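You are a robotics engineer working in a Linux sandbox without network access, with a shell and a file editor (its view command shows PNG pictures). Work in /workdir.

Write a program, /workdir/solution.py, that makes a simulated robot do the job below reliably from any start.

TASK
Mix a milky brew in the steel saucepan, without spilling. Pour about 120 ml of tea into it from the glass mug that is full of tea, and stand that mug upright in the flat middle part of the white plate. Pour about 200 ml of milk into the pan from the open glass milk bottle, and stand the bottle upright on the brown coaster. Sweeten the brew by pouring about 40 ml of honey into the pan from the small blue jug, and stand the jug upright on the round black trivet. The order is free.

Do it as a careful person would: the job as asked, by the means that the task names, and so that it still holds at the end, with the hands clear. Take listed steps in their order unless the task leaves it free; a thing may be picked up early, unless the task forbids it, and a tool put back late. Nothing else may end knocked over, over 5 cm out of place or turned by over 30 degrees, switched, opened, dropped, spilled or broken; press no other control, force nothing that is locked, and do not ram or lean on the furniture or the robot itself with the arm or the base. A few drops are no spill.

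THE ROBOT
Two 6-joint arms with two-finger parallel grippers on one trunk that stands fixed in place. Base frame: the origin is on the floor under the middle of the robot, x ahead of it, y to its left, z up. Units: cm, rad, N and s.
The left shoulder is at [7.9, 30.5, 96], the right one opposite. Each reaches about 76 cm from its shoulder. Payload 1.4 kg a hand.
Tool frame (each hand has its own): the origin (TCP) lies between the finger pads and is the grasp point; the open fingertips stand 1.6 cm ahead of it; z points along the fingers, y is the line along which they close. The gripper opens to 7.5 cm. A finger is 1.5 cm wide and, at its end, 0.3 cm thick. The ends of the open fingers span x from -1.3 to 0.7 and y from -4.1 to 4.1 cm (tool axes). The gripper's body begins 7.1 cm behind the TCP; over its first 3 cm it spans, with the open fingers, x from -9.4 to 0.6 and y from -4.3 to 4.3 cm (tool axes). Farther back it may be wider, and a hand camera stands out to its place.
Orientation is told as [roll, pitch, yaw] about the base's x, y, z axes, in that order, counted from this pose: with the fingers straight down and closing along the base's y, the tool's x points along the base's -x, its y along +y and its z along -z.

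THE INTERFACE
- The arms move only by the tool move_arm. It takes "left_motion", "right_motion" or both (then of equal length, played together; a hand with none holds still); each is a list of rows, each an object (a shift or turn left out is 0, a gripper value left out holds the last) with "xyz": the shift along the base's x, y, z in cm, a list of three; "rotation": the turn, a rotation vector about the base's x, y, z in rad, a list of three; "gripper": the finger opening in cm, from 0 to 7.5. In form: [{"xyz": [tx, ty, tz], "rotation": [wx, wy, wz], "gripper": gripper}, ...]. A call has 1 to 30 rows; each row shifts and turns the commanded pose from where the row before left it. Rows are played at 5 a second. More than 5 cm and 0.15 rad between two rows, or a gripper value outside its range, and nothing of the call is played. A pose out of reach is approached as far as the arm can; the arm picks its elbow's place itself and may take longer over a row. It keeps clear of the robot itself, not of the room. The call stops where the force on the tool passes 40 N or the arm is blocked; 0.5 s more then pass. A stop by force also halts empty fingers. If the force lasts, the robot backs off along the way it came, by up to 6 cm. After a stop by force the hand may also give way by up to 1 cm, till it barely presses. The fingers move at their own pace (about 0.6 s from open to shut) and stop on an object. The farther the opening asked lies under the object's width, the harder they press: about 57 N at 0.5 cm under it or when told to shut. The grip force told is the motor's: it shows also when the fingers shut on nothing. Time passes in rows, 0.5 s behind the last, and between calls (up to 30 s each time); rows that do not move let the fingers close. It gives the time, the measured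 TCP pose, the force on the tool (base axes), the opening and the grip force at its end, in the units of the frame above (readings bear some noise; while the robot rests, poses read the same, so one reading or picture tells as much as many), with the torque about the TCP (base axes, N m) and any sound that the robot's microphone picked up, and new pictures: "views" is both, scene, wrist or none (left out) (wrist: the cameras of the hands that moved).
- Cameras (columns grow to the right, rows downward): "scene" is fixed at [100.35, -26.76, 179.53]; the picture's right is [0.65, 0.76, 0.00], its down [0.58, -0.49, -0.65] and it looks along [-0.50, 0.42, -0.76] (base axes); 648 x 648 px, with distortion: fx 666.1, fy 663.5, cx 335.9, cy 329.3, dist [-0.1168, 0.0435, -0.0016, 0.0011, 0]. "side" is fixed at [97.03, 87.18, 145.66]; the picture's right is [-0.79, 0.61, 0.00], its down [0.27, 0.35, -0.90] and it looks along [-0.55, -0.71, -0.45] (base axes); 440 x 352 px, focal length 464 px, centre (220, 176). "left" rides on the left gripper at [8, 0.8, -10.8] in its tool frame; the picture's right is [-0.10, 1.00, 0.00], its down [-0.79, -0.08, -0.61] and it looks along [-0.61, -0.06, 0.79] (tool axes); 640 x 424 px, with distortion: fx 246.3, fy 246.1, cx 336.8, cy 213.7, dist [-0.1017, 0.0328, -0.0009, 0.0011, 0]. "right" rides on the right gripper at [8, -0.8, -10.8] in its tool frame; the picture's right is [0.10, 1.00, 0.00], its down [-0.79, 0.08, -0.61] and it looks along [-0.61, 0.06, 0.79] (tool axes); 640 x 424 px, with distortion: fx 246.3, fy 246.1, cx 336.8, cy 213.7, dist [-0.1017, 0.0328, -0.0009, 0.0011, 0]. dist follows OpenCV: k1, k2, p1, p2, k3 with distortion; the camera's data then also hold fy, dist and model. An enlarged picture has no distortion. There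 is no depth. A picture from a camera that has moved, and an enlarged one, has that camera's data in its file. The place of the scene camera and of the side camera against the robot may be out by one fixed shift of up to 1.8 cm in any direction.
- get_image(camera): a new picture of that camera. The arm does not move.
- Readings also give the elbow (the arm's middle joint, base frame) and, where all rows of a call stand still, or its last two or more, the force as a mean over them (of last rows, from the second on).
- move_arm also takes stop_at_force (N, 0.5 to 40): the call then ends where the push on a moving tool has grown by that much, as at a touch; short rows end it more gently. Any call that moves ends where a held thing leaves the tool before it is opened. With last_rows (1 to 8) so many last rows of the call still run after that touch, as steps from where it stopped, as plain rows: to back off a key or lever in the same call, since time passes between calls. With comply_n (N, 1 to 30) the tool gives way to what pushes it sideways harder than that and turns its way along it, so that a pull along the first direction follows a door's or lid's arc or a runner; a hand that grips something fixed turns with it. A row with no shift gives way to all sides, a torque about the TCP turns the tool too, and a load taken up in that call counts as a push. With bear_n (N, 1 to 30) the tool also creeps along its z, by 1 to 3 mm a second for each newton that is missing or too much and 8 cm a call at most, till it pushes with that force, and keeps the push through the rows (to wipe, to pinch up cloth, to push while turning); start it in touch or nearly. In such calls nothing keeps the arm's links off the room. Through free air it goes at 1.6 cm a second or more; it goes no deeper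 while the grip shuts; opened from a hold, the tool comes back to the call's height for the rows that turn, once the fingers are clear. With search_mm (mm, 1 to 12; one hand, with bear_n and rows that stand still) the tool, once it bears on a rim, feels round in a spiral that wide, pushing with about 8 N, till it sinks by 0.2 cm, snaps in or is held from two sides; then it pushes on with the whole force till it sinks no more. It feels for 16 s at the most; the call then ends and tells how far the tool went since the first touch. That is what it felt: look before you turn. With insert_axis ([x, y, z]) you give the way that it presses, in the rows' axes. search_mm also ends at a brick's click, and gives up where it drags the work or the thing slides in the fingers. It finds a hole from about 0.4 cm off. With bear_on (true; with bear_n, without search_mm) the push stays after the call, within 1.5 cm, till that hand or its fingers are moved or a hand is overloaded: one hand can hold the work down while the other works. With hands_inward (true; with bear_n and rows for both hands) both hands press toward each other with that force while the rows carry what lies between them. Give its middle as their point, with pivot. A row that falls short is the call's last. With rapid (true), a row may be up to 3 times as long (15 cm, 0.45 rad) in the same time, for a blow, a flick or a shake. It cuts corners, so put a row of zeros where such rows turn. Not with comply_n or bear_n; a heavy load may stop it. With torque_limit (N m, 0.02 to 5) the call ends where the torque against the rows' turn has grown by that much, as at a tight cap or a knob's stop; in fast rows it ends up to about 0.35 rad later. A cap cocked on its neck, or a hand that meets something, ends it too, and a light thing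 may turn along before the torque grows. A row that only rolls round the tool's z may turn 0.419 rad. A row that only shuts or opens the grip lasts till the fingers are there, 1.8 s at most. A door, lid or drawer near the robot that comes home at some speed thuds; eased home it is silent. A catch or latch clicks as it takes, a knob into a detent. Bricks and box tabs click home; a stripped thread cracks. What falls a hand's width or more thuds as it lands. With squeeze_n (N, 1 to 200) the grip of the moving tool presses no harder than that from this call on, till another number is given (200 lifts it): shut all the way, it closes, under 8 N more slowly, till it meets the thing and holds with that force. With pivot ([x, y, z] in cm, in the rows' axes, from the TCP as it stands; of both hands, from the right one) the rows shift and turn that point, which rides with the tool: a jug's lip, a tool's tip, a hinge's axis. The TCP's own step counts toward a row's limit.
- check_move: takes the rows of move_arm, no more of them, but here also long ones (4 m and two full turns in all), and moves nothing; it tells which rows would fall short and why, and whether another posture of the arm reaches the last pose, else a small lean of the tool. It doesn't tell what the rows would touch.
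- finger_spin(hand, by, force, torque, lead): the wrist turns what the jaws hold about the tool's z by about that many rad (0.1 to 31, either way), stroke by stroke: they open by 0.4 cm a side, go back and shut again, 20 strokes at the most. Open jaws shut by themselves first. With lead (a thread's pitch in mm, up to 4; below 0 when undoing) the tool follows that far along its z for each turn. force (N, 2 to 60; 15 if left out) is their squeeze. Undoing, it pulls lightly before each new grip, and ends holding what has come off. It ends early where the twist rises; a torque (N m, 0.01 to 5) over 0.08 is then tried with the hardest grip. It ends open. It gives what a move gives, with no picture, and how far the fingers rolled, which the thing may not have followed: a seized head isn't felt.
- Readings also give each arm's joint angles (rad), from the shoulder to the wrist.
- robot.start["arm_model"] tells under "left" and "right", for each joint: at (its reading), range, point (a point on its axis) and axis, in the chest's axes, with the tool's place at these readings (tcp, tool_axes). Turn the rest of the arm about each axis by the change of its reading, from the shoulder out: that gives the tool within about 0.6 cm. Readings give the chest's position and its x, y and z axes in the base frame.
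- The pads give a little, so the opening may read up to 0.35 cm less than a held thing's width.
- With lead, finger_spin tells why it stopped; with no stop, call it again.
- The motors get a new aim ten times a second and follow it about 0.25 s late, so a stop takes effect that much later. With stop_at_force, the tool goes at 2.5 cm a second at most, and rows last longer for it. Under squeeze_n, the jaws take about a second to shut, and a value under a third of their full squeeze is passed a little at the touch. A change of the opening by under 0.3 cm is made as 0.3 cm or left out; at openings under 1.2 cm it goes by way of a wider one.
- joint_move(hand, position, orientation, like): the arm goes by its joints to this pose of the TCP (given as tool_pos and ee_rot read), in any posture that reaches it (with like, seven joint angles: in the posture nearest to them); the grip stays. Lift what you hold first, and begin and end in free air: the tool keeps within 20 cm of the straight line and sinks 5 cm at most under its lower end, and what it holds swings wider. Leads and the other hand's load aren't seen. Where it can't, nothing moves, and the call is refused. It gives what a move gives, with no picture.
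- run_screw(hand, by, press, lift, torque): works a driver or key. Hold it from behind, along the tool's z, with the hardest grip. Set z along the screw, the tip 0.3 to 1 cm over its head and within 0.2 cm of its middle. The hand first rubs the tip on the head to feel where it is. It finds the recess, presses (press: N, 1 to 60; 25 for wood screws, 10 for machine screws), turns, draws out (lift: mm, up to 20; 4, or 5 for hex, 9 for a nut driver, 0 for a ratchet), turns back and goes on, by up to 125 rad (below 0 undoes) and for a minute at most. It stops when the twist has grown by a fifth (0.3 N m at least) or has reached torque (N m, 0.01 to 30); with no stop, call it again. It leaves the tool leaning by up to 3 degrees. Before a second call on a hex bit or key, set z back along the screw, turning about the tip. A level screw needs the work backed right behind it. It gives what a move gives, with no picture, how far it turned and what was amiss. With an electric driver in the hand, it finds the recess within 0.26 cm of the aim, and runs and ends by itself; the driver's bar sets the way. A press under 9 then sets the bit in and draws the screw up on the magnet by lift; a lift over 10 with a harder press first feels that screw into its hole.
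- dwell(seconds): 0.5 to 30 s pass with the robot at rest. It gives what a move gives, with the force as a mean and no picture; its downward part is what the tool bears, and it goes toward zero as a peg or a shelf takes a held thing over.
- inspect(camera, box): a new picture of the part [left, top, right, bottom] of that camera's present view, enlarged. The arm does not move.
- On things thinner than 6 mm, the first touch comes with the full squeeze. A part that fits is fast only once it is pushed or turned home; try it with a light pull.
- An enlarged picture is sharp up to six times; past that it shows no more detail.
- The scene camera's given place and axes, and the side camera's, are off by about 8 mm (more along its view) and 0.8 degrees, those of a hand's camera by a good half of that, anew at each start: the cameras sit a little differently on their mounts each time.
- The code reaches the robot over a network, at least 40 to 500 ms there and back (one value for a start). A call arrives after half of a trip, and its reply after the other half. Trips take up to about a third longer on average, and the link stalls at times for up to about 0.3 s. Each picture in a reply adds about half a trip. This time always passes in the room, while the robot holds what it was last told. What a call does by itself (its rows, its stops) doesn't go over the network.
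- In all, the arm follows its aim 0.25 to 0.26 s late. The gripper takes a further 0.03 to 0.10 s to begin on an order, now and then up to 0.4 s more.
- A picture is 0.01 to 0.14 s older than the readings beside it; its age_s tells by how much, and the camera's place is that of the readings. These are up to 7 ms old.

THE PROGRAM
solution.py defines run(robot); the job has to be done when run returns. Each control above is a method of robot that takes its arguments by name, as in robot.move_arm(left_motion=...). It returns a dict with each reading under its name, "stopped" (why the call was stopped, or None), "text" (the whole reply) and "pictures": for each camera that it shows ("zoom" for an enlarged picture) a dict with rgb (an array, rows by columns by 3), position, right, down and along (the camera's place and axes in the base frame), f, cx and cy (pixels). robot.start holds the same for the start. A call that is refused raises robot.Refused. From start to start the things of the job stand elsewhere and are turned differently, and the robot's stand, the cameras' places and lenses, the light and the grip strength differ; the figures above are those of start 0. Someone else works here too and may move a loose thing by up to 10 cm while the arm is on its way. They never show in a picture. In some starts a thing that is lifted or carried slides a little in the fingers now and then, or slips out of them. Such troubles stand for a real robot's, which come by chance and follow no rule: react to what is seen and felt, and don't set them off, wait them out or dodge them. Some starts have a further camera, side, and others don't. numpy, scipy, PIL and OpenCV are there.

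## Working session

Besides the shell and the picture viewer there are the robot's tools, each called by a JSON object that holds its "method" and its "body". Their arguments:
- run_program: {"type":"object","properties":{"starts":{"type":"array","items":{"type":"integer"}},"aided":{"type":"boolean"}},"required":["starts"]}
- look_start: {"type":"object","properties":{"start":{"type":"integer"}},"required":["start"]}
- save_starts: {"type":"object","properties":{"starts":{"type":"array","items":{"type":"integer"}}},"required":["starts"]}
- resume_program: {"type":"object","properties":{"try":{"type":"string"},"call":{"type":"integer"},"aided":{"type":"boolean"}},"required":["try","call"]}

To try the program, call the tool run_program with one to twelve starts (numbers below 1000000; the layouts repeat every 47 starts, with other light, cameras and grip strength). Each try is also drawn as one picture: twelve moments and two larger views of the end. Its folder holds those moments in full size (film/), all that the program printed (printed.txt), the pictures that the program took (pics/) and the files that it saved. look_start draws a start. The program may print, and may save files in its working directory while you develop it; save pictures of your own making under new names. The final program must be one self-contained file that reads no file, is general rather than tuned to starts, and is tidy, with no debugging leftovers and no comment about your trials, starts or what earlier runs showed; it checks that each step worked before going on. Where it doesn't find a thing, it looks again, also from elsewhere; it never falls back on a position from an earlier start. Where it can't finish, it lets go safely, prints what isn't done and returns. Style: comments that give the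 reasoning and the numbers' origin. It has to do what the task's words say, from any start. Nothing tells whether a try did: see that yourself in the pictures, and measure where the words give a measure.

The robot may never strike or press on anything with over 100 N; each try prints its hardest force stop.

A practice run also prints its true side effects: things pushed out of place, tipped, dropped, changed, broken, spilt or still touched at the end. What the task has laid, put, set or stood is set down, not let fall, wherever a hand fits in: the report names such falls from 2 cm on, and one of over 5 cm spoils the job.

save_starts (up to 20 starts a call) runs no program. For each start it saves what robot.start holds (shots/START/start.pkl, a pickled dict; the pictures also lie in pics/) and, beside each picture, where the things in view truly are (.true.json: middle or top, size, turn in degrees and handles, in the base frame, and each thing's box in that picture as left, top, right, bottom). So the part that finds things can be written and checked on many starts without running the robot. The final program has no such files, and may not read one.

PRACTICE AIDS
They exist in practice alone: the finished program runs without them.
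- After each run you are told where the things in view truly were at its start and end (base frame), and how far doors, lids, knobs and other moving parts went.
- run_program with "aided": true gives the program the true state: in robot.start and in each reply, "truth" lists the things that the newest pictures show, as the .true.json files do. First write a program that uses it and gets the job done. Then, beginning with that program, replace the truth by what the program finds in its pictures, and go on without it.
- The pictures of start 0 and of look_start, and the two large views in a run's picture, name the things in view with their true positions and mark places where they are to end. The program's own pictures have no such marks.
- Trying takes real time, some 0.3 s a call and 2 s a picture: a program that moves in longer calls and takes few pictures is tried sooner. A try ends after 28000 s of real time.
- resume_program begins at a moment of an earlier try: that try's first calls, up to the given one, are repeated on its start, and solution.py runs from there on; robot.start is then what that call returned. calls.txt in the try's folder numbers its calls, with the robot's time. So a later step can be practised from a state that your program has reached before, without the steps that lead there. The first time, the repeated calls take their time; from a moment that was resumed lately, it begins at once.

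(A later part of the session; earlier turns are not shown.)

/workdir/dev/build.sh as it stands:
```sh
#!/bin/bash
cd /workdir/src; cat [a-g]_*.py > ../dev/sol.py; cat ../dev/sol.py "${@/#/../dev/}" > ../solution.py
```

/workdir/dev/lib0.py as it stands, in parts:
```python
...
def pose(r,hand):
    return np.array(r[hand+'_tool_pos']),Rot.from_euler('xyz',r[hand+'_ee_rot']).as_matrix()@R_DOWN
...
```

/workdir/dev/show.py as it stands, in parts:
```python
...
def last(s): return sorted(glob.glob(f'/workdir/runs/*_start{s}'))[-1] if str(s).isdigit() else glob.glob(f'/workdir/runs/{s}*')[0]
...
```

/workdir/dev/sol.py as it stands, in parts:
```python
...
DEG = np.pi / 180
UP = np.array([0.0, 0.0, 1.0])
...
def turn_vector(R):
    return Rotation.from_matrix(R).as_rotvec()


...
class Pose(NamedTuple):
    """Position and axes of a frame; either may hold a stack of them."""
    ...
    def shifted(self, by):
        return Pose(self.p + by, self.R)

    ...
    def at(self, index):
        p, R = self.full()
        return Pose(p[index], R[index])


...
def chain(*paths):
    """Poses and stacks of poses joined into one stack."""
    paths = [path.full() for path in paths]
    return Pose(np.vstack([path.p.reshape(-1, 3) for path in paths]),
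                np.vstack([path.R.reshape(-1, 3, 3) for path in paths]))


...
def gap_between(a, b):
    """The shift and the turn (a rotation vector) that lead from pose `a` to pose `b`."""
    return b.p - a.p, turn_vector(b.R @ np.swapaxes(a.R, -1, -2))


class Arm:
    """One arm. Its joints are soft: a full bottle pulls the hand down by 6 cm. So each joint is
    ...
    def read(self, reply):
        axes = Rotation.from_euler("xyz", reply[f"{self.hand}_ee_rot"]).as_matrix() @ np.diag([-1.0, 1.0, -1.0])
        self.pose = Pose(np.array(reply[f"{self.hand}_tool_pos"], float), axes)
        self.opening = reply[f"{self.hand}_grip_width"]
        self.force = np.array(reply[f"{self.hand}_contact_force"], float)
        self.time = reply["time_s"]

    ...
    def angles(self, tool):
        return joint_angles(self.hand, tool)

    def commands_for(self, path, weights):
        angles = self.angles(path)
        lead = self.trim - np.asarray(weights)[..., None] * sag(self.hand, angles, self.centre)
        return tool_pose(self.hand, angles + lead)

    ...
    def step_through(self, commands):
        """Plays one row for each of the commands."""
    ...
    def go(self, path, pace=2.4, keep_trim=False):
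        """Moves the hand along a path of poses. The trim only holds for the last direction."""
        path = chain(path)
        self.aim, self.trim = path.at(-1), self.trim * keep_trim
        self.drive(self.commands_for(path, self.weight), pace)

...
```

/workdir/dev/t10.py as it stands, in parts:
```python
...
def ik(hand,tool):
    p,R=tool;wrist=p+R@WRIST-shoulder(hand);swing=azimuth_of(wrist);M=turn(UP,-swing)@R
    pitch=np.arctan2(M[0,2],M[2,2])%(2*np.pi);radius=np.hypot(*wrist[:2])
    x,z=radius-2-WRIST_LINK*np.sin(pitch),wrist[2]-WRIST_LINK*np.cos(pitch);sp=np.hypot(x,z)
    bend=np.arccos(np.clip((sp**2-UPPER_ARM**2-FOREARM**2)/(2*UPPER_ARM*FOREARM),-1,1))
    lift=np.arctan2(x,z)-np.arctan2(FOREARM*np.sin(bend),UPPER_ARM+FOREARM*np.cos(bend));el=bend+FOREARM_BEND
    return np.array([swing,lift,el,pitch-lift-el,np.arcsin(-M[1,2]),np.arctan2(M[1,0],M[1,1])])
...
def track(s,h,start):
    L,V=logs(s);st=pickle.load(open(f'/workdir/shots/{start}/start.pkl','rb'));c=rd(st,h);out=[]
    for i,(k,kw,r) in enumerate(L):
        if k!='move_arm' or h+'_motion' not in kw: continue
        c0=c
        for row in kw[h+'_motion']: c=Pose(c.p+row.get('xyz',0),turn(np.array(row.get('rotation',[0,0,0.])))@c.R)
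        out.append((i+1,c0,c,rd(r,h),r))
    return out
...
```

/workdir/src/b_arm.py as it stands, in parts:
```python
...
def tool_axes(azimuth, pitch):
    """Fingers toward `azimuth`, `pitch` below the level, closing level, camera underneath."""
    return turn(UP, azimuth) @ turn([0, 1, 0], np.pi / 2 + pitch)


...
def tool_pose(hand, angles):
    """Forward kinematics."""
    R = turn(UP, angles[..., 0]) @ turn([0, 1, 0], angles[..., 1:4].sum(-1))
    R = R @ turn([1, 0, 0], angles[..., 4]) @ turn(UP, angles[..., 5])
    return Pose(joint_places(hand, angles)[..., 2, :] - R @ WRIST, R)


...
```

```bash
cd /workdir/dev; python3 - <<'E'
from t10 import *
for i,c0,c,m,r in track('0','left',0):
    if 20<i<92: print(i,r['time_s'],'|dp| %.2f rot %.1f'%(np.linalg.norm(m.p-c.p),np.linalg.norm(turn_vector(m.R@c.R.T))/DEG),(ik('left',m)-ik('left',c))/DEG,r['left_grip_width'],r['left_grasp_force'])
E
```

```text
21 46.3 |dp| 0.42 rot 0.6 [-0.14 -0.76  0.78 -0.62 -0.16 -0.06] 7.5 0.0
22 47.9 |dp| 0.42 rot 0.4 [-0.06 -0.55  0.24 -0.1   0.02  0.09] 7.5 0.1
24 50.0 |dp| 0.18 rot 0.3 [-0.1   0.23 -0.67  0.53 -0.03  0.23] 7.5 0.1
25 51.6 |dp| 0.74 rot 1.0 [-0.21  0.97 -0.56  0.54 -0.22  0.26] 7.5 0.1
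26 53.2 |dp| 0.90 rot 1.1 [-0.16  1.01 -0.25  0.22 -0.19  0.29] 7.5 0.0
27 54.8 |dp| 1.01 rot 1.1 [-0.15  1.06 -0.06 -0.01 -0.19  0.31] 7.5 0.1
28 56.8 |dp| 1.04 rot 1.1 [-0.14  1.02  0.01 -0.08  0.43  0.08] 6.41 44.8
30 60.1 |dp| 6.30 rot 10.3 [-0.19  2.2   1.95  6.11  0.54 -0.28] 6.41 44.6
31 62.8 |dp| 9.17 rot 14.2 [-0.12  3.73  3.17  7.3   0.51 -0.29] 6.41 44.4
33 65.6 |dp| 9.00 rot 13.9 [-0.09  3.82  3.06  7.03  0.54 -0.27] 6.41 44.5
34 70.0 |dp| 8.15 rot 14.1 [0.36 3.76 2.6  7.72 0.42 0.06] 6.41 44.4
35 71.6 |dp| 8.13 rot 14.0 [0.32 3.68 2.74 7.55 0.32 0.05] 6.41 44.7
36 73.2 |dp| 8.07 rot 14.0 [0.3  3.74 2.52 7.71 0.31 0.04] 6.41 44.5
37 76.0 |dp| 8.22 rot 14.7 [ 0.24  3.57  2.5   8.58  0.28 -0.06] 6.41 44.4
38 78.8 |dp| 6.72 rot 12.5 [0.22 2.33 2.14 8.   0.45 0.01] 6.41 44.8
39 81.6 |dp| 7.90 rot 14.2 [ 0.16  3.21  2.53  8.46  0.3  -0.03] 6.41 44.4
40 84.4 |dp| 6.47 rot 12.1 [ 0.02  2.48  1.68  7.97  0.14 -0.01] 6.41 44.9
41 87.2 |dp| 8.04 rot 14.5 [ 0.07  3.36  2.4   8.79  0.11 -0.09] 6.41 44.5
42 90.1 |dp| 6.41 rot 12.2 [0.1  2.43 1.47 8.34 0.26 0.05] 6.41 44.2
43 96.9 |dp| 7.06 rot 13.3 [ 0.08  2.85  1.69  8.74  0.26 -0.03] 6.41 43.9
44 103.6 |dp| 7.13 rot 13.2 [-0.04  2.78  2.04  8.35  0.2  -0.  ] 6.41 44.7
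45 107.0 |dp| 7.41 rot 13.0 [ 0.2   3.48  1.51  8.51  2.06 -2.52] 6.41 44.7
46 110.3 |dp| 6.61 rot 12.5 [-0.32  2.26  1.86  8.41 -0.16  0.07] 6.41 44.9
47 111.9 |dp| 6.59 rot 12.5 [-0.3   2.29  1.8   8.44 -0.15  0.08] 6.41 44.6
48 114.7 |dp| 8.15 rot 14.5 [-0.21  3.42  2.58  8.54  0.17 -0.08] 6.41 44.0
49 117.5 |dp| 6.08 rot 11.7 [-0.24  2.26  1.37  8.05 -0.   -0.09] 6.41 44.5
50 120.2 |dp| 7.92 rot 14.5 [-0.24  3.33  2.17  8.98  0.12  0.01] 6.41 44.1
51 123.1 |dp| 6.49 rot 12.5 [-0.29  2.62  1.24  8.62 -0.13 -0.2 ] 6.41 44.9
52 125.9 |dp| 7.80 rot 14.2 [-0.18  3.35  2.12  8.73  0.09 -0.11] 6.41 44.7
53 128.8 |dp| 6.15 rot 12.0 [-0.32  2.71  0.78  8.48 -0.17 -0.18] 6.41 44.8
54 135.6 |dp| 7.41 rot 13.7 [-0.2   3.09  1.9   8.69  0.01 -0.12] 6.41 44.3
55 142.5 |dp| 7.35 rot 13.6 [-0.21  3.1   1.86  8.61  0.01 -0.14] 6.41 43.7
56 146.1 |dp| 7.52 rot 12.8 [-0.11  3.51  1.76  8.22  1.5  -2.84] 6.41 43.9
57 149.5 |dp| 6.63 rot 12.5 [-0.53  2.47  1.68  8.39 -0.22 -0.06] 6.41 43.9
58 151.1 |dp| 6.65 rot 12.5 [-0.51  2.48  1.72  8.34 -0.21 -0.05] 6.41 44.2
59 153.9 |dp| 7.83 rot 14.1 [-0.44  3.43  2.19  8.48 -0.26 -0.21] 6.41 44.1
60 156.7 |dp| 6.83 rot 12.9 [-0.41  2.67  1.59  8.68 -0.14 -0.15] 6.41 44.5
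61 159.6 |dp| 7.96 rot 14.4 [-0.44  3.3   2.4   8.68 -0.12 -0.05] 6.41 44.2
62 162.4 |dp| 6.20 rot 12.1 [-0.45  2.49  1.02  8.58 -0.41 -0.2 ] 6.41 43.7
63 165.2 |dp| 7.99 rot 14.4 [-0.33  3.47  2.28  8.62  0.05 -0.08] 6.41 43.9
64 168.0 |dp| 6.49 rot 12.5 [-0.37  2.75  1.09  8.64 -0.06 -0.11] 6.41 44.6
65 174.8 |dp| 7.12 rot 13.2 [-0.36  2.79  1.99  8.39 -0.13 -0.19] 6.41 43.9
66 181.6 |dp| 7.15 rot 13.3 [-0.47  3.06  1.64  8.58 -0.09 -0.14] 6.41 44.0
67 185.7 |dp| 7.21 rot 12.4 [ 0.    3.6   1.18  8.3   1.87 -3.03] 6.24 45.0
68 189.6 |dp| 6.63 rot 12.6 [-0.62  2.47  1.67  8.41 -0.29  0.04] 6.24 44.5
69 191.2 |dp| 6.62 rot 12.7 [-0.5   2.46  1.55  8.64 -0.18  0.09] 6.24 44.5
70 194.0 |dp| 7.82 rot 14.2 [-0.5   3.12  2.42  8.67 -0.28 -0.12] 6.24 44.3
71 196.9 |dp| 6.40 rot 12.3 [-0.58  2.62  1.22  8.42 -0.34 -0.05] 6.22 44.0
72 199.8 |dp| 7.65 rot 14.1 [-0.56  3.5   1.64  8.94 -0.15 -0.22] 6.22 44.7
73 202.5 |dp| 6.52 rot 12.4 [-0.53  2.64  1.39  8.34 -0.24 -0.06] 6.22 44.3
74 205.3 |dp| 7.76 rot 14.3 [-0.41  3.36  1.93  8.96 -0.12 -0.16] 6.22 44.4
75 208.1 |dp| 6.47 rot 12.3 [-0.52  2.63  1.33  8.36 -0.21 -0.12] 6.22 44.6
76 214.9 |dp| 7.15 rot 13.4 [-0.5   3.14  1.45  8.81 -0.33 -0.21] 6.22 43.7
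77 221.8 |dp| 7.16 rot 13.4 [-0.51  3.11  1.51  8.78 -0.32 -0.26] 6.22 43.9
78 225.5 |dp| 7.25 rot 12.8 [-0.27  3.76  0.54  9.45  1.55 -3.5 ] 6.22 44.1
79 229.3 |dp| 6.50 rot 12.5 [-0.74  2.33  1.55  8.61 -0.46  0.02] 6.22 43.9
80 234.6 |dp| 7.09 rot 13.6 [-0.87  2.9   1.41  9.34 -0.89 -0.22] 6.22 43.6
81 236.4 |dp| 7.48 rot 14.2 [-0.57  2.84  1.72  9.66 -0.48 -0.21] 6.22 43.8
82 238.0 |dp| 7.67 rot 14.3 [-0.55  2.87  2.07  9.36 -0.26 -0.18] 6.22 44.2
83 239.5 |dp| 7.92 rot 14.6 [-0.47  2.87  2.34  9.4  -0.22 -0.14] 6.22 43.7
84 241.1 |dp| 7.93 rot 14.4 [-0.53  2.75  2.61  9.09 -0.65 -0.06] 6.22 44.1
85 243.8 |dp| 6.30 rot 12.3 [-0.41  1.52  1.7   9.09 -0.53 -0.08] 6.22 43.8
86 245.4 |dp| 6.52 rot 12.7 [-0.61  1.38  1.81  9.55 -0.39  0.  ] 6.22 44.6
87 247.0 |dp| 6.57 rot 12.7 [-0.72  1.47  1.91  9.3  -0.56  0.07] 6.22 44.4
88 248.6 |dp| 6.71 rot 13.0 [-0.8   1.58  1.89  9.49 -0.67  0.15] 6.22 44.1
89 250.3 |dp| 6.78 rot 12.9 [-0.73  1.64  2.02  9.28 -0.48  0.13] 6.22 44.0
90 252.9 |dp| 6.25 rot 12.2 [-0.62  1.35  1.64  9.25 -0.49  0.12] 6.22 44.3
91 255.6 |dp| 4.61 rot 9.3 [-0.49  0.79  1.03  7.48 -0.26  0.17] 6.22 43.4
```

```bash
cd /workdir/dev; cat > p5.py <<'E'
def main(robot):
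    a=Arm(robot,'left');q=a.angles(a.pose);a.centre=np.array([-3.5,0,1.4]);a.weight=7.4
    a.command=tool_pose('left',q-np.array([0.12,1.65,3.71,8.58,0.03,-0.01])*DEG)
    homes=[a.pose,Pose(np.array([64.,30,112]),tool_axes(0,20*DEG)),Pose(np.array([50.,30,113]),tool_axes(0,25*DEG))]
    def call(dz,tag):
        p0=a.pose.p;e0=np.linalg.norm(a.pose.p-a.command.p);cs=a.command.shifted(np.cumsum(dz)[:,None]*UP)
        try: a.step_through(cs);res='ok'
        except Trouble as e: res=str(e)[26:44]
        e1=np.linalg.norm(a.pose.p-cs.p[-1])
        print('R',tag,'e0 %.2f e1 %.2f moved %.2f'%(e0,e1,a.pose.p[2]-p0[2]),res);return res
    def home(h):
        for k in range(3):
            try: a.go(h.shifted(-2*UP),2);a.go(h,1);return
            except Trouble as e: print('R home',e)
    for h in homes:
        print('R ---')
        for tag,dz in [('orig',[-1.2,-1.2,-.6,.6,.6,.6,.6,.3,.3,0]),('still20',[0]*20),('up.5',[.25,.25]+[0]*10),('up1slow',[.05]*20),('up3',[.5]*6),('up3+8',[.5]*6+[0]*8),
              ('down1slow',[-.05]*20),('down3+8',[-.5]*6+[0]*8),('down1',[-.2]*5+[0]*4),('vee2',[-.5]*4+[.5]*4+[0]*3),('vee1',[-.5]*2+[.5]*2+[0]*8),('hat2',[.5]*4+[-.5]*4+[0]*3)]:
            home(h);call(np.array(dz,float),tag)
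E
./build.sh spy.py p5.py
```

```text
(no output)
```

{"method": "resume_program", "body": {"try": "012_start7", "call": 30}}

```text
start 7: the program ran to its end; ended at 435 s after 136 calls; force stops 0; side effects: milk is still touched; picture: runs/013_start7/film.png
truly, at the start (base frame, cm): glass mug middle [51.1, -4.1, 96.1], turned -135.0 degrees; steel saucepan middle [57.0, 6.0, 96.2], turned -90.0 degrees; white plate top [46.7, -27.4, 90.8], turned 69.0 degrees; glass milk bottle middle [50.8, 46.6, 99.4], turned 129.0 degrees; coaster top [50.2, 33.4, 90.6], turned -13.0 degrees; milk jug middle [41.6, 12.8, 95.0], turned 80.0 degrees; trivet top [70.0, -8.0, 91.8], turned -90.0 degrees; white plate middle [46.7, -27.4, 91.0], turned 69.0 degrees; coaster middle [50.2, 33.4, 90.3], turned -13.0 degrees; teaspoon middle [45.0, -50.0, 90.7], turned 0.0 degrees; top drawer unit drawer middle [59.1, 15.0, 77.9], slid to 0.0 (shut 0.0, open 47.5); tea cupboard drawer middle [59.2, -47.5, 77.9], slid to 0.0 (shut 0.0, open 47.5); tea strainer middle [66.5, -35.0, 92.4], turned 82.0 degrees; second drawer unit drawer middle [59.1, 15.0, 63.5], slid to 0.0 (shut 0.0, open 47.5)
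truly, at the end (base frame, cm): glass mug middle [51.1, -4.1, 96.1], turned -135.0 degrees; steel saucepan middle [57.9, 8.6, 96.2], turned -94.0 degrees; white plate top [46.7, -27.4, 90.8], turned 69.0 degrees; glass milk bottle middle [50.4, 30.0, 108.1], turned 110.0 degrees; coaster top [50.2, 33.4, 90.6], turned -13.0 degrees; milk jug middle [41.6, 12.8, 95.0], turned 80.0 degrees; trivet top [70.0, -8.0, 91.8], turned -90.0 degrees; coaster middle [50.2, 33.4, 90.3], turned -13.0 degrees; cooktop plus key middle [67.8, 57.6, 95.8], slid to -0.0 (shut 0.0, open 0.2); teaspoon middle [45.0, -50.0, 90.7], turned 0.0 degrees; top drawer unit drawer middle [59.1, 15.0, 77.9], slid to 0.0 (shut 0.0, open 47.5); wooden spoon middle [78.0, 46.5, 90.8], turned 2.0 degrees; cooktop minus key middle [67.8, 62.7, 95.8], slid to -0.0 (shut 0.0, open 0.2); white plate middle [46.7, -27.4, 91.0], turned 69.0 degrees; dried flower middle [87.7, 22.3, 90.6], turned -90.0 degrees
truly, parts that move: top drawer unit drawer slides from 0 (shut) to 475 (open) mm: 0 at the start, 0 to 0 on the way, 0 at the end; tea cupboard drawer slides from 0 (shut) to 475 (open) mm: 0 at the start, 0 to 0 on the way, 0 at the end; second drawer unit drawer slides from 0 (shut) to 475 (open) mm: 0 at the start, 0 to 0 on the way, 0 at the end; cooktop plus key slides from 0 (shut) to 2 (open) mm: -0 at the start, -0 to -0 on the way, -0 at the end; cooktop minus key slides from 0 (shut) to 2 (open) mm: -0 at the start, -0 to -0 on the way, -0 at the end; cooktop power key slides from 0 (shut) to 2 (open) mm: -0 at the start, -0 to -0 on the way, -0 at the end; pan cupboard drawer slides from 0 (shut) to 475 (open) mm: 0 at the start, 0 to 0 on the way, 0 at the end
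```

```bash
cd /workdir/dev; grep "^R" ../runs/013_start7/out.txt | cut -c1-120; grep -B2 -A1 stopped ../runs/013_start7/out.txt | grep "#" | cut -c1-130 | head -50
```

```text
R ---
R home the left arm was stopped: stopped in row 4 (left hand): the arm was blocked; the commanded pose is now the measur
R orig e0 3.86 e1 3.98 moved -0.16 ok
R home the left arm was stopped: stopped in row 4 (left hand): the arm was blocked; the commanded pose is now the measur
R home the left arm was stopped: stopped in row 9 (left hand): the arm was blocked; the commanded pose is now the measur
R home the left arm was stopped: stopped in row 9 (left hand): the arm was blocked; the commanded pose is now the measur
R still20 e0 0.00 e1 0.06 moved -0.06 ok
R home the left arm was stopped: stopped in row 9 (left hand): the arm was blocked; the commanded pose is now the measur
R home the left arm was stopped: stopped in row 9 (left hand): the arm was blocked; the commanded pose is now the measur
R home the left arm was stopped: stopped in row 9 (left hand): the arm was blocked; the commanded pose is now the measur
R up.5 e0 0.00 e1 0.57 moved -0.06 ok
R up1slow e0 3.15 e1 2.93 moved 1.17 ok
R home the left arm was stopped: stopped in row 5 (left hand): the arm was blocked; the commanded pose is now the measur
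R home the left arm was stopped: stopped in row 9 (left hand): the arm was blocked; the commanded pose is now the measur
R home the left arm was stopped: stopped in row 9 (left hand): the arm was blocked; the commanded pose is now the measur
R up3 e0 0.00 e1 0.74 moved 2.28 ok
R home the left arm was stopped: stopped in row 7 (left hand): the arm was blocked; the commanded pose is now the measur
R home the left arm was stopped: stopped in row 5 (left hand): the arm was blocked; the commanded pose is now the measur
R home the left arm was stopped: stopped in row 7 (left hand): the arm was blocked; the commanded pose is now the measur
R up3+8 e0 0.00 e1 0.54 moved 2.49 ok
R home the left arm was stopped: stopped in row 7 (left hand): the arm was blocked; the commanded pose is now the measur
R down1slow e0 3.25 e1 10.22 moved -9.03 stopped in row 20 
R home the left arm was stopped: stopped in row 8 (left hand): the arm was blocked; the commanded pose is now the measur
R home the left arm was stopped: stopped in row 9 (left hand): the arm was blocked; the commanded pose is now the measur
R down3+8 e0 3.27 e1 10.62 moved -11.42 stopped in row 14 
R home the left arm was stopped: stopped in row 9 (left hand): the arm was blocked; the commanded pose is now the measur
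R home the left arm was stopped: stopped in row 8 (left hand): the arm was blocked; the commanded pose is now the measur
R home the left arm was stopped: stopped in row 9 (left hand): the arm was blocked; the commanded pose is now the measur
R down1 e0 0.00 e1 0.34 moved -0.67 ok
R home the left arm was stopped: stopped in row 10 (left hand): the arm was blocked; the commanded pose is now the measu
R home the left arm was stopped: stopped in row 9 (left hand): the arm was blocked; the commanded pose is now the measur
R home the left arm was stopped: stopped in row 9 (left hand): the arm was blocked; the commanded pose is now the measur
R vee2 e0 0.00 e1 0.53 moved -0.52 ok
R home the left arm was stopped: stopped in row 9 (left hand): the arm was blocked; the commanded pose is now the measur
R home the left arm was stopped: stopped in row 9 (left hand): the arm was blocked; the commanded pose is now the measur
R home the left arm was stopped: stopped in row 9 (left hand): the arm was blocked; the commanded pose is now the measur
R vee1 e0 0.00 e1 0.99 moved -0.99 ok
R home the left arm was stopped: stopped in row 9 (left hand): the arm was blocked; the commanded pose is now the measur
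R home the left arm was stopped: stopped in row 9 (left hand): the arm was blocked; the commanded pose is now the measur
R home the left arm was stopped: stopped in row 9 (left hand): the arm was blocked; the commanded pose is now the measur
R hat2 e0 0.00 e1 6.97 moved -6.69 stopped in row 11 
R ---
R orig e0 3.60 e1 3.62 moved -0.05 ok
R home the left arm was stopped: stopped in row 4 (left hand): the arm was blocked; the commanded pose is now the measur
R home the left arm was stopped: stopped in row 9 (left hand): the arm was blocked; the commanded pose is now the measur
R home the left arm was stopped: stopped in row 9 (left hand): the arm was blocked; the commanded pose is now the measur
R still20 e0 0.00 e1 0.36 moved -0.36 ok
R home the left arm was stopped: stopped in row 9 (left hand): the arm was blocked; the commanded pose is now the measur
R up.5 e0 2.78 e1 2.63 moved 0.71 ok
R home the left arm was stopped: stopped in row 5 (left hand): the arm was blocked; the commanded pose is now the measur
R home the left arm was stopped: stopped in row 9 (left hand): the arm was blocked; the commanded pose is now the measur
R home the left arm was stopped: stopped in row 9 (left hand): the arm was blocked; the commanded pose is now the measur
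R up1slow e0 0.00 e1 0.80 moved 0.20 ok
R home the left arm was stopped: stopped in row 9 (left hand): the arm was blocked; the commanded pose is now the measur
R home the left arm was stopped: stopped in row 9 (left hand): the arm was blocked; the commanded pose is now the measur
R home the left arm was stopped: stopped in row 9 (left hand): the arm was blocked; the commanded pose is now the measur
R up3 e0 0.00 e1 0.44 moved 2.79 ok
R home the left arm was stopped: stopped in row 8 (left hand): the arm was blocked; the commanded pose is now the measur
R home the left arm was stopped: stopped in row 9 (left hand): the arm was blocked; the commanded pose is now the measur
R home the left arm was stopped: stopped in row 9 (left hand): the arm was blocked; the commanded pose is now the measur
R up3+8 e0 0.00 e1 0.45 moved 3.00 ok
R home the left arm was stopped: stopped in row 8 (left hand): the arm was blocked; the commanded pose is now the measur
R home the left arm was stopped: stopped in row 9 (left hand): the arm was blocked; the commanded pose is now the measur
R home the left arm was stopped: stopped in row 9 (left hand): the arm was blocked; the commanded pose is now the measur
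R down1slow e0 0.00 e1 5.07 moved -5.79 stopped in row 20 
R down3+8 e0 6.75 e1 13.97 moved -10.55 stopped in row 14 
R home the left arm was stopped: stopped in row 11 (left hand): the arm was blocked; the commanded pose is now the measu
R home the left arm was stopped: stopped in row 9 (left hand): the arm was blocked; the commanded pose is now the measur
R home the left arm was stopped: stopped in row 9 (left hand): the arm was blocked; the commanded pose is now the measur
R down1 e0 0.00 e1 0.61 moved -1.61 ok
R home the left arm was stopped: stopped in row 9 (left hand): the arm was blocked; the commanded pose is now the measur
R home the left arm was stopped: stopped in row 9 (left hand): the arm was blocked; the commanded pose is now the measur
R home the left arm was stopped: stopped in row 9 (left hand): the arm was blocked; the commanded pose is now the measur
R vee2 e0 0.00 e1 1.03 moved -1.02 ok
R home the left arm was stopped: stopped in row 9 (left hand): the arm was blocked; the commanded pose is now the measur
R home the left arm was stopped: stopped in row 10 (left hand): the arm was blocked; the commanded pose is now the measu
R home the left arm was stopped: stopped in row 9 (left hand): the arm was blocked; the commanded pose is now the measur
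R vee1 e0 0.00 e1 1.00 moved -0.99 ok
R home the left arm was stopped: stopped in row 9 (left hand): the arm was blocked; the commanded pose is now the measur
R home the left arm was stopped: stopped in row 9 (left hand): the arm was blocked; the commanded pose is now the measur
R home the left arm was stopped: stopped in row 10 (left hand): the arm was blocked; the commanded pose is now the measu
R hat2 e0 0.00 e1 0.35 moved -0.31 ok
R ---
R orig e0 1.66 e1 1.47 moved -0.03 ok
R home the left arm was stopped: stopped in row 4 (left hand): the arm was blocked; the commanded pose is now the measur
R still20 e0 2.59 e1 2.54 moved 0.08 ok
R up.5 e0 2.64 e1 2.51 moved 0.60 ok
R home the left arm was stopped: stopped in row 5 (left hand): the arm was blocked; the commanded pose is now the measur
R up1slow e0 2.64 e1 2.29 moved 1.38 ok
R home the left arm was stopped: stopped in row 5 (left hand): the arm was blocked; the commanded pose is now the measur
R up3 e0 2.52 e1 2.46 moved 3.28 ok
R up3+8 e0 2.49 e1 2.42 moved 3.39 ok
R down1slow e0 2.96 e1 2.76 moved -0.76 ok
R down3+8 e0 2.66 e1 2.61 moved -3.07 ok
R down1 e0 2.18 e1 8.13 moved -7.69 stopped in row 9 (
R vee2 e0 2.40 e1 2.32 moved 0.11 ok
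R home the left arm was stopped: stopped in row 4 (left hand): the arm was blocked; the commanded pose is now the measur
R vee1 e0 2.72 e1 2.57 moved 0.16 ok
R home the left arm was stopped: stopped in row 4 (left hand): the arm was blocked; the commanded pose is now the measur
R hat2 e0 3.04 e1 9.01 moved -6.68 stopped in row 11 
   #1 t=61.9 left n=4 [ 55.57  18.6  107.74] F [-0.2  0.4 -4.4] w 6.61 40.8 stopped in row 4 (left hand): the arm was blocked; the
   #2 t=64.7 left n=11 [ 59.34  18.09 118.86] F [ -5.9   0.6 -11.3] w 6.61 41.0  stops so far: 1
   #4 t=69.1 left n=10 [ 59.35  18.07 121.17] F [ -4.7   1.6 -10.1] w 6.61 41.1  stops so far: 1
   #5 t=71.1 left n=4 [ 58.61  18.2  111.76] F [-0.4 -0.9 -6.7] w 6.61 40.4 stopped in row 4 (left hand): the arm was blocked; the
   #6 t=74.1 left n=9 [ 58.83  17.98 110.72] F [ 0.4 -0.4 -6.9] w 6.61 40.6 stopped in row 9 (left hand): the arm was blocked; the
   #7 t=77.1 left n=9 [ 59.16  17.89 111.08] F [ 1.3 -0.6 -6.1] w 6.61 40.6 stopped in row 9 (left hand): the arm was blocked; the
   #8 t=81.8 left n=20 [ 59.16  17.9  111.02] F [-0.1  0.8 -4.7] w 6.61 40.8  stops so far: 4
   #9 t=84.8 left n=9 [ 59.09  17.95 111.37] F [ 1.  -1.  -5.3] w 6.61 41.3 stopped in row 9 (left hand): the arm was blocked; the
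   #10 t=87.8 left n=9 [ 58.98  17.96 111.61] F [ 1.  -0.4 -5.9] w 6.61 40.8 stopped in row 9 (left hand): the arm was blocked; th
   #11 t=90.8 left n=9 [ 58.97  18.   111.69] F [ 0.1  0.  -6. ] w 6.61 40.3 stopped in row 9 (left hand): the arm was blocked; th
   #12 t=93.8 left n=12 [ 59.05  18.07 111.63] F [-5.5  0.9 -9.5] w 6.61 40.7  stops so far: 7
   #15 t=102.7 left n=20 [ 59.37  17.86 123.79] F [ -9.3   1.7 -13.9] w 6.61 40.4  stops so far: 7
   #16 t=104.8 left n=5 [ 59.05  17.96 112.29] F [ 0.4  0.5 -6.5] w 6.61 41.2 stopped in row 5 (left hand): the arm was blocked; t
   #17 t=107.8 left n=9 [ 58.88  17.94 111.31] F [ 0.8  0.1 -5.6] w 6.61 40.1 stopped in row 9 (left hand): the arm was blocked; t
   #18 t=110.8 left n=9 [ 58.97  17.93 111.84] F [ 0.7  0.1 -6.4] w 6.46 41.6 stopped in row 9 (left hand): the arm was blocked; t
   #19 t=112.7 left n=6 [ 59.13  17.92 114.12] F [ -5.4   1.  -11.7] w 6.46 40.7  stops so far: 10
   #20 t=115.3 left n=7 [ 58.94  17.92 111.42] F [ 0.1 -0.2 -7.1] w 6.46 40.5 stopped in row 7 (left hand): the arm was blocked; t
   #21 t=117.8 left n=9 [ 59.93  17.86 119.6 ] F [ -3.6   1.  -12.8] w 6.46 41.6  stops so far: 11
   #22 t=119.9 left n=5 [ 59.36  17.88 114.82] F [ 0.3 -0.2 -6. ] w 6.46 40.5 stopped in row 5 (left hand): the arm was blocked; t
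   #23 t=122.5 left n=7 [ 58.68  18.03 112.76] F [-0.3 -0.3 -6.1] w 6.46 40.4 stopped in row 7 (left hand): the arm was blocked; t
   #24 t=126.0 left n=14 [ 58.86  17.98 115.25] F [ -4.6   2.7 -10.7] w 6.46 41.2  stops so far: 13
   #25 t=128.6 left n=7 [ 58.92  18.01 112.28] F [ 0.3 -0.3 -6. ] w 6.46 40.8 stopped in row 7 (left hand): the arm was blocked; t
   #26 t=131.1 left n=9 [ 59.56  17.94 119.07] F [ -2.7   0.2 -12.3] w 6.46 40.7  stops so far: 14
   #27 t=132.8 left n=5 [ 59.43  17.81 122.33] F [-1.7  0.6 -9.9] w 6.46 41.7  stops so far: 14
   #28 t=138.0 left n=20 [ 58.94  18.02 113.3 ] F [ 0.2 -0.8 -6.2] w 6.42 40.8 stopped in row 20 (left hand): the arm was blocked;
   #29 t=140.8 left n=8 [ 58.79  18.07 111.33] F [ 1.5  0.8 -6.9] w 6.42 40.2 stopped in row 8 (left hand): the arm was blocked; t
   #30 t=143.8 left n=9 [ 59.21  18.04 112.05] F [ 0.3 -1.2 -6.7] w 6.42 40.5 stopped in row 9 (left hand): the arm was blocked; t
   #31 t=146.3 left n=9 [ 59.53  17.91 119.36] F [ -3.6   1.4 -12.7] w 6.42 40.8  stops so far: 17
   #32 t=148.0 left n=5 [ 59.43  17.91 122.26] F [ -1.5   1.3 -11.7] w 6.42 41.0  stops so far: 17
   #33 t=152.0 left n=14 [ 58.67  18.05 110.84] F [ 1.1  0.4 -5.8] w 6.42 40.7 stopped in row 14 (left hand): the arm was blocked;
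   #34 t=155.5 left n=9 [ 59.12  17.91 112.78] F [ 0.3  0.  -5.3] w 6.19 42.0 stopped in row 9 (left hand): the arm was blocked; t
   #35 t=158.3 left n=8 [ 58.59  18.13 110.6 ] F [ 0.5 -0.1 -6.1] w 6.19 41.9 stopped in row 8 (left hand): the arm was blocked; t
   #36 t=161.3 left n=9 [ 59.11  17.99 111.12] F [ 0.3 -0.5 -6.7] w 6.19 41.4 stopped in row 9 (left hand): the arm was blocked; t
   #37 t=163.8 left n=9 [ 59.14  17.94 110.45] F [ 1.9 -0.8 -4.1] w 6.19 42.1  stops so far: 21
   #38 t=167.0 left n=10 [ 59.12  17.93 111.41] F [ 1.  -0.6 -6.5] w 5.97 39.8 stopped in row 10 (left hand): the arm was blocked;
   #39 t=170.0 left n=9 [ 59.17  17.93 111.36] F [ 0.8 -0.8 -5.9] w 5.97 40.3 stopped in row 9 (left hand): the arm was blocked; t
   #40 t=173.0 left n=9 [ 58.86  17.96 111.21] F [ 1.   0.  -6.7] w 5.97 39.8 stopped in row 9 (left hand): the arm was blocked; t
   #41 t=175.9 left n=11 [ 58.94  18.01 110.69] F [ -3.7   0.2 -10.1] w 5.97 39.8  stops so far: 24
   #42 t=178.8 left n=9 [ 58.99  18.06 111.83] F [ 0.7 -0.1 -6.1] w 5.97 39.5 stopped in row 9 (left hand): the arm was blocked; t
   #43 t=182.0 left n=9 [ 58.85  18.03 111.21] F [ 0.7 -0.4 -6.4] w 5.97 40.2 stopped in row 9 (left hand): the arm was blocked; t
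   #44 t=185.2 left n=9 [ 59.02  17.98 111.67] F [ 0.2 -0.2 -6.4] w 5.97 40.1 stopped in row 9 (left hand): the arm was blocked; t
   #45 t=188.4 left n=12 [ 59.06  17.99 110.68] F [-4.3  1.2 -8.9] w 5.97 39.8  stops so far: 27
   #46 t=191.4 left n=9 [ 58.99  17.97 110.88] F [ 1.2 -0.5 -6.6] w 5.97 40.8 stopped in row 9 (left hand): the arm was blocked; t
   #47 t=194.4 left n=9 [ 59.14  17.86 111.36] F [ 0.6 -0.1 -5.8] w 5.97 39.7 stopped in row 9 (left hand): the arm was blocked; t
   #48 t=197.3 left n=9 [ 59.13  17.96 111.71] F [ 0.6  0.  -7.1] w 5.97 39.2 stopped in row 9 (left hand): the arm was blocked; t
   #49 t=200.7 left n=11 [ 57.23  18.37 105.02] F [-0.1 -0.4 -6.7] w 5.97 39.5 stopped in row 11 (left hand): the arm was blocked;
   #52 t=208.4 left n=10 [ 67.28  29.37 118.63] F [ -7.4   0.7 -11.4] w 5.81 44.7  stops so far: 31
   #53 t=210.4 left n=4 [ 66.17  29.31 108.07] F [ 0.5  0.1 -6.5] w 5.78 41.9 stopped in row 4 (left hand): the arm was blocked; t
   #54 t=213.4 left n=9 [ 66.07  29.72 107.8 ] F [ 1.2 -0.1 -5.2] w 5.78 42.5 stopped in row 9 (left hand): the arm was blocked; t
   #55 t=216.3 left n=9 [ 65.91  29.9  107.85] F [ 0.8  0.5 -6.2] w 5.78 42.7 stopped in row 9 (left hand): the arm was blocked; t
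```

```bash
cd /workdir/dev; cat > p5.py <<'E'
def main(robot):
    a=Arm(robot,'left');q=a.angles(a.pose);a.centre=np.array([-3.5,0,1.4]);a.weight=7.3
    a.command=tool_pose('left',q-np.array([0.12,1.65,3.71,8.58,0.03,-0.01])*DEG)
    def play(cs,**o):
        poses=chain(a.command,cs);a.command=poses.at(-1)
        st=a.play([{"xyz":s.tolist(),"rotation":t.tolist()} for s,t in zip(*gap_between(poses.at(slice(-1)),poses.at(slice(1,None))))],**o)
        if st: a.command=a.commands_for(a.pose,6.7)
        return st
    def move(end,n=14,**o):
        q0=a.angles(a.command);q1=a.angles(end);q=q0+(q1-q0)*np.linspace(0,1,n+1)[1:,None]
        return play(tool_pose('left',q),**o)
    J4=np.array([0,0,0,3,0,0])*DEG
    def home(h):
        q=a.angles(a.commands_for(h,7.3));q0=a.angles(a.command);t=np.linspace(0,1,15)[1:,None]
        st=play(tool_pose('left',np.vstack([q0+(q-J4-q0)*t,q-J4+J4*t[1::2]])))
        if st: print('R home',st[:60])
        return q
    def rep(tag,st): print('R',tag,'dq',(a.angles(a.pose)-a.angles(a.command))/DEG,'z %.1f'%a.pose.p[2],'T',robot.last['left_torque'],robot.last['left_contact_force'],(st or 'ok')[:70])
    h=Pose(np.array([55.,30,116]),tool_axes(0,20*DEG))
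    for o in [{},dict(comply_n=30),dict(stop_at_force=40),dict(rapid=True),dict(torque_limit=5),{}]:
        for k in range(2):
            q=home(h);rep('home',None);rep(str(o),move(tool_pose('left',q-J4),6,**o))
    for az in (60,50,40,30,20,10):
        q=home(Pose(np.array([52.,38,116]),tool_axes(az*DEG,20*DEG)));rep(f'az{az}',move(tool_pose('left',q-J4),6))
E
./build.sh spy.py p5.py
```

```text
(no output)
```

{"method": "resume_program", "body": {"try": "012_start7", "call": 30}}

```text
start 7: the program ran to its end; ended at 183 s after 36 calls; force stops 0; side effects: milk is still touched; picture: runs/014_start7/film.png
truly, at the start (base frame, cm): glass mug middle [51.1, -4.1, 96.1], turned -135.0 degrees; steel saucepan middle [57.0, 6.0, 96.2], turned -90.0 degrees; white plate top [46.7, -27.4, 90.8], turned 69.0 degrees; glass milk bottle middle [50.8, 46.6, 99.4], turned 129.0 degrees; coaster top [50.2, 33.4, 90.6], turned -13.0 degrees; milk jug middle [41.6, 12.8, 95.0], turned 80.0 degrees; trivet top [70.0, -8.0, 91.8], turned -90.0 degrees; white plate middle [46.7, -27.4, 91.0], turned 69.0 degrees; coaster middle [50.2, 33.4, 90.3], turned -13.0 degrees; teaspoon middle [45.0, -50.0, 90.7], turned 0.0 degrees; top drawer unit drawer middle [59.1, 15.0, 77.9], slid to 0.0 (shut 0.0, open 47.5); tea cupboard drawer middle [59.2, -47.5, 77.9], slid to 0.0 (shut 0.0, open 47.5); tea strainer middle [66.5, -35.0, 92.4], turned 82.0 degrees; second drawer unit drawer middle [59.1, 15.0, 63.5], slid to 0.0 (shut 0.0, open 47.5)
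truly, at the end (base frame, cm): glass mug middle [51.1, -4.1, 96.1], turned -135.0 degrees; steel saucepan middle [57.0, 6.0, 96.2], turned -90.0 degrees; white plate top [46.7, -27.4, 90.8], turned 69.0 degrees; glass milk bottle middle [52.2, 38.1, 114.8], turned 118.0 degrees; coaster top [50.2, 33.4, 90.6], turned -13.0 degrees; milk jug middle [41.6, 12.8, 95.0], turned 80.0 degrees; trivet top [70.0, -8.0, 91.8], turned -90.0 degrees; coaster middle [50.2, 33.4, 90.3], turned -13.0 degrees; cooktop plus key middle [67.8, 57.6, 95.8], slid to -0.0 (shut 0.0, open 0.2); cooktop minus key middle [67.8, 62.7, 95.8], slid to -0.0 (shut 0.0, open 0.2); teaspoon middle [45.0, -50.0, 90.7], turned 0.0 degrees; wooden spoon middle [78.0, 46.5, 90.8], turned 2.0 degrees; white plate middle [46.7, -27.4, 91.0], turned 69.0 degrees
truly, parts that move: top drawer unit drawer slides from 0 (shut) to 475 (open) mm: 0 at the start, 0 to 0 on the way, 0 at the end; tea cupboard drawer slides from 0 (shut) to 475 (open) mm: 0 at the start, 0 to 0 on the way, 0 at the end; second drawer unit drawer slides from 0 (shut) to 475 (open) mm: 0 at the start, 0 to 0 on the way, 0 at the end; cooktop plus key slides from 0 (shut) to 2 (open) mm: -0 at the start, -0 to -0 on the way, -0 at the end; cooktop minus key slides from 0 (shut) to 2 (open) mm: -0 at the start, -0 to -0 on the way, -0 at the end
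```

```bash
cd /workdir/dev; grep "^R" ../runs/014_start7/out.txt | cut -c1-190
```

```text
R home dq [-0.21  2.76  3.53  7.68 -0.18 -0.16] z 115.8 T [-0.01, -0.07, 0.01] [1.0, 0.1, -7.7] ok
R {} dq [-0.15  2.75  3.03  9.65 -0.13 -0.13] z 116.7 T [0.01, 0.08, 0.01] [0.7, 0.0, -7.5] ok
R home dq [-0.1   2.79  2.85  7.94 -0.08 -0.12] z 116.3 T [0.02, -0.21, 0.02] [-0.3, -0.4, -8.9] ok
R {} dq [-0.08  2.69  3.06  9.57 -0.01 -0.06] z 116.7 T [0.03, 0.09, 0.05] [0.9, -0.3, -7.4] ok
R home dq [-0.08  2.66  3.06  7.86  0.05 -0.08] z 116.2 T [0.01, -0.03, 0.02] [2.5, -0.3, -4.8] ok
R {'comply_n': 30} dq [-0.03  2.71  2.9   9.59 -0.01 -0.13] z 116.8 T [0.05, 0.18, 0.08] [4.8, -0.7, -2.9] ok
R home dq [0.1  2.67 3.05 7.74 0.27 0.01] z 116.3 T [0.06, -0.2, 0.06] [-0.5, -0.6, -10.1] ok
R {'comply_n': 30} dq [ 0.04  2.68  2.99  9.7   0.16 -0.02] z 116.7 T [0.02, 0.04, 0.06] [-0.3, -0.3, -8.0] ok
R home dq [ 0.04  2.72  2.92  7.93  0.04 -0.02] z 116.3 T [0.01, -0.17, 0.02] [-2.9, -0.4, -11.4] ok
R {'stop_at_force': 40} dq [ 0.05  2.64  2.98  9.53  0.22 -0.  ] z 116.8 T [0.02, 0.12, 0.03] [4.1, -0.1, -4.9] ok
R home dq [ 0.11  2.56  3.24  7.54  0.23 -0.  ] z 116.3 T [0.02, -0.15, 0.05] [2.1, -0.5, -6.6] ok
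R {'stop_at_force': 40} dq [ 0.16  2.56  3.18  9.12  0.28 -0.  ] z 116.9 T [0.02, 0.02, 0.03] [2.6, -0.8, -5.7] ok
R home dq [ 0.09  2.63  3.03  8.21  0.05 -0.08] z 116.2 T [0.02, -0.2, -0.01] [-5.5, 0.1, -12.9] ok
R {'rapid': True} dq [0.15 2.56 3.15 8.98 0.26 0.04] z 117.0 T [-0.05, -0.1, 0.0] [-4.1, 0.3, -12.0] ok
R home dq [0.18 2.51 3.3  7.82 0.   0.  ] z 116.2 T [0.0, -0.23, 0.06] [-3.8, -1.2, -12.1] ok
R {'rapid': True} dq [-0.05  2.55  3.05  9.89 -0.15 -0.05] z 116.7 T [-0.01, 0.04, -0.01] [-1.1, -0.1, -9.1] ok
R home dq [ 0.09  2.44  3.19  7.6  -0.07 -0.02] z 116.4 T [-0.01, -0.13, 0.0] [2.2, -0.6, -5.6] ok
R {'torque_limit': 5} dq [ 0.03  2.55  3.01  9.59 -0.09  0.06] z 116.9 T [-0.02, 0.07, 0.01] [1.1, 0.2, -6.7] ok
R home dq [ 0.01  2.46  3.07  7.94 -0.22  0.  ] z 116.4 T [-0.03, -0.15, -0.06] [1.0, 0.0, -9.9] ok
R {'torque_limit': 5} dq [ 0.14  2.46  2.96  9.44 -0.02 -0.08] z 117.0 T [0.07, 0.16, 0.07] [6.7, -0.5, -2.4] ok
R home dq [ 0.14  2.48  2.94  8.27 -0.09  0.01] z 116.3 T [0.08, -0.06, -0.01] [0.5, -1.3, -7.6] ok
R {} dq [-0.03  2.49  2.97  9.4  -0.03  0.04] z 117.0 T [-0.02, 0.02, 0.0] [1.4, 0.0, -7.2] ok
R home dq [ 0.05  2.42  3.1   7.66 -0.17 -0.06] z 116.5 T [0.03, -0.06, 0.04] [1.5, -0.1, -5.4] ok
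R {} dq [ 0.07  2.5   2.88  9.71 -0.07  0.14] z 117.0 T [-0.02, 0.07, 0.05] [0.3, 0.8, -7.2] ok
R az60 dq [0.12 1.69 2.51 5.68 3.65 0.07] z 116.6 T [-0.07, 0.13, 0.02] [0.4, -0.5, -6.0] ok
R az50 dq [-0.01  2.47  3.15  6.15  2.49  0.24] z 116.1 T [-0.04, 0.0, -0.1] [-4.2, 1.6, -12.2] ok
R az40 dq [0.11 2.61 2.94 8.09 1.83 0.09] z 116.2 T [0.02, 0.17, 0.03] [2.6, -0.6, -5.5] ok
R az30 dq [0.09 2.65 3.14 8.54 1.04 0.14] z 116.4 T [-0.02, 0.0, -0.03] [-2.7, -0.2, -10.7] ok
R az20 dq [0.29 2.77 2.71 9.82 0.69 0.01] z 116.6 T [-0.07, 0.21, 0.07] [6.9, -0.6, -1.8] ok
R az10 dq [ 0.1   2.81  2.78 10.35  0.08  0.03] z 116.5 T [-0.05, 0.17, 0.01] [2.5, -0.5, -5.4] ok
```

```bash
cd /workdir/dev; python3 - <<'E'
s=open('p5.py').read()
s=s[:s.index("    h=Pose(np.array([55.,30,116])")]+'''    h=Pose(np.array([56.9,28,119]),tool_axes(-12*DEG,22*DEG))
    def zs(dz): return a.command.shifted(np.cumsum(dz)[:,None]*UP)
    def prep():
        q=home(h.shifted(-2*UP));st=play(zs([.5]*4))
        if st: print('R prep blocked')
    D=[-.75]*4
    def wig(dz,dq):
        c=zs(dz);q=a.angles(c.at(-1));return chain(c,tool_pose('left',q+np.array(dq)*DEG))
    tests=[('plain',lambda:play(zs(D)))]+[(str(o),lambda o=o:play(zs(D),**o)) for o in [dict(comply_n=30),dict(stop_at_force=40),dict(rapid=True),dict(torque_limit=5),dict(squeeze_n=45)]]
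    tests+=[('hook.3',lambda:play(zs(D+[.3]))),('hook1',lambda:play(zs(D+[.5,.5]))),('j4down',lambda:play(wig(D,[[0,0,0,1.5,0,0]]))),('j4up',lambda:play(wig(D,[[0,0,0,-1.5,0,0]]))),
            ('y',lambda:play(a.command.shifted(np.arange(1,5)[:,None]*np.array([0,.75,0])))),('x+',lambda:play(a.command.shifted(np.arange(1,5)[:,None]*np.array([.75,0,0])))),('x-',lambda:play(a.command.shifted(np.arange(1,5)[:,None]*np.array([-.75,0,0]))))]
    for k in range(3):
        for tag,f in tests: prep();rep(tag,f())
'''
open('p5.py','w').write(s)
E
./build.sh spy.py p5.py
```

```text
(no output)
```

{"method": "resume_program", "body": {"try": "012_start7", "call": 30}}

```text
start 7: the program ran to its end; ended at 372 s after 117 calls; force stops 0; side effects: milk is still touched; picture: runs/015_start7/film.png
truly, at the start (base frame, cm): glass mug middle [51.1, -4.1, 96.1], turned -135.0 degrees; steel saucepan middle [57.0, 6.0, 96.2], turned -90.0 degrees; white plate top [46.7, -27.4, 90.8], turned 69.0 degrees; glass milk bottle middle [50.8, 46.6, 99.4], turned 129.0 degrees; coaster top [50.2, 33.4, 90.6], turned -13.0 degrees; milk jug middle [41.6, 12.8, 95.0], turned 80.0 degrees; trivet top [70.0, -8.0, 91.8], turned -90.0 degrees; white plate middle [46.7, -27.4, 91.0], turned 69.0 degrees; coaster middle [50.2, 33.4, 90.3], turned -13.0 degrees; teaspoon middle [45.0, -50.0, 90.7], turned 0.0 degrees; top drawer unit drawer middle [59.1, 15.0, 77.9], slid to 0.0 (shut 0.0, open 47.5); tea cupboard drawer middle [59.2, -47.5, 77.9], slid to 0.0 (shut 0.0, open 47.5); tea strainer middle [66.5, -35.0, 92.4], turned 82.0 degrees; second drawer unit drawer middle [59.1, 15.0, 63.5], slid to 0.0 (shut 0.0, open 47.5)
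truly, at the end (base frame, cm): glass mug middle [51.1, -4.1, 96.1], turned -135.0 degrees; steel saucepan middle [57.0, 6.0, 96.2], turned -90.0 degrees; white plate top [46.7, -27.4, 90.8], turned 69.0 degrees; glass milk bottle middle [54.0, 28.2, 120.1], turned 98.0 degrees; coaster top [50.2, 33.4, 90.6], turned -13.0 degrees; milk jug middle [41.6, 12.8, 95.0], turned 80.0 degrees; trivet top [70.0, -8.0, 91.8], turned -90.0 degrees; coaster middle [50.2, 33.4, 90.3], turned -13.0 degrees; teaspoon middle [45.0, -50.0, 90.7], turned 0.0 degrees; cooktop plus key middle [67.8, 57.6, 95.8], slid to -0.0 (shut 0.0, open 0.2); white plate middle [46.7, -27.4, 91.0], turned 69.0 degrees; wooden spoon middle [78.0, 46.5, 90.8], turned 2.0 degrees
truly, parts that move: top drawer unit drawer slides from 0 (shut) to 475 (open) mm: 0 at the start, 0 to 0 on the way, 0 at the end; tea cupboard drawer slides from 0 (shut) to 475 (open) mm: 0 at the start, 0 to 0 on the way, 0 at the end; second drawer unit drawer slides from 0 (shut) to 475 (open) mm: 0 at the start, 0 to 0 on the way, 0 at the end; cooktop plus key slides from 0 (shut) to 2 (open) mm: -0 at the start, -0 to -0 on the way, -0 at the end; cooktop minus key slides from 0 (shut) to 2 (open) mm: -0 at the start, -0 to -0 on the way, -0 at the end
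```

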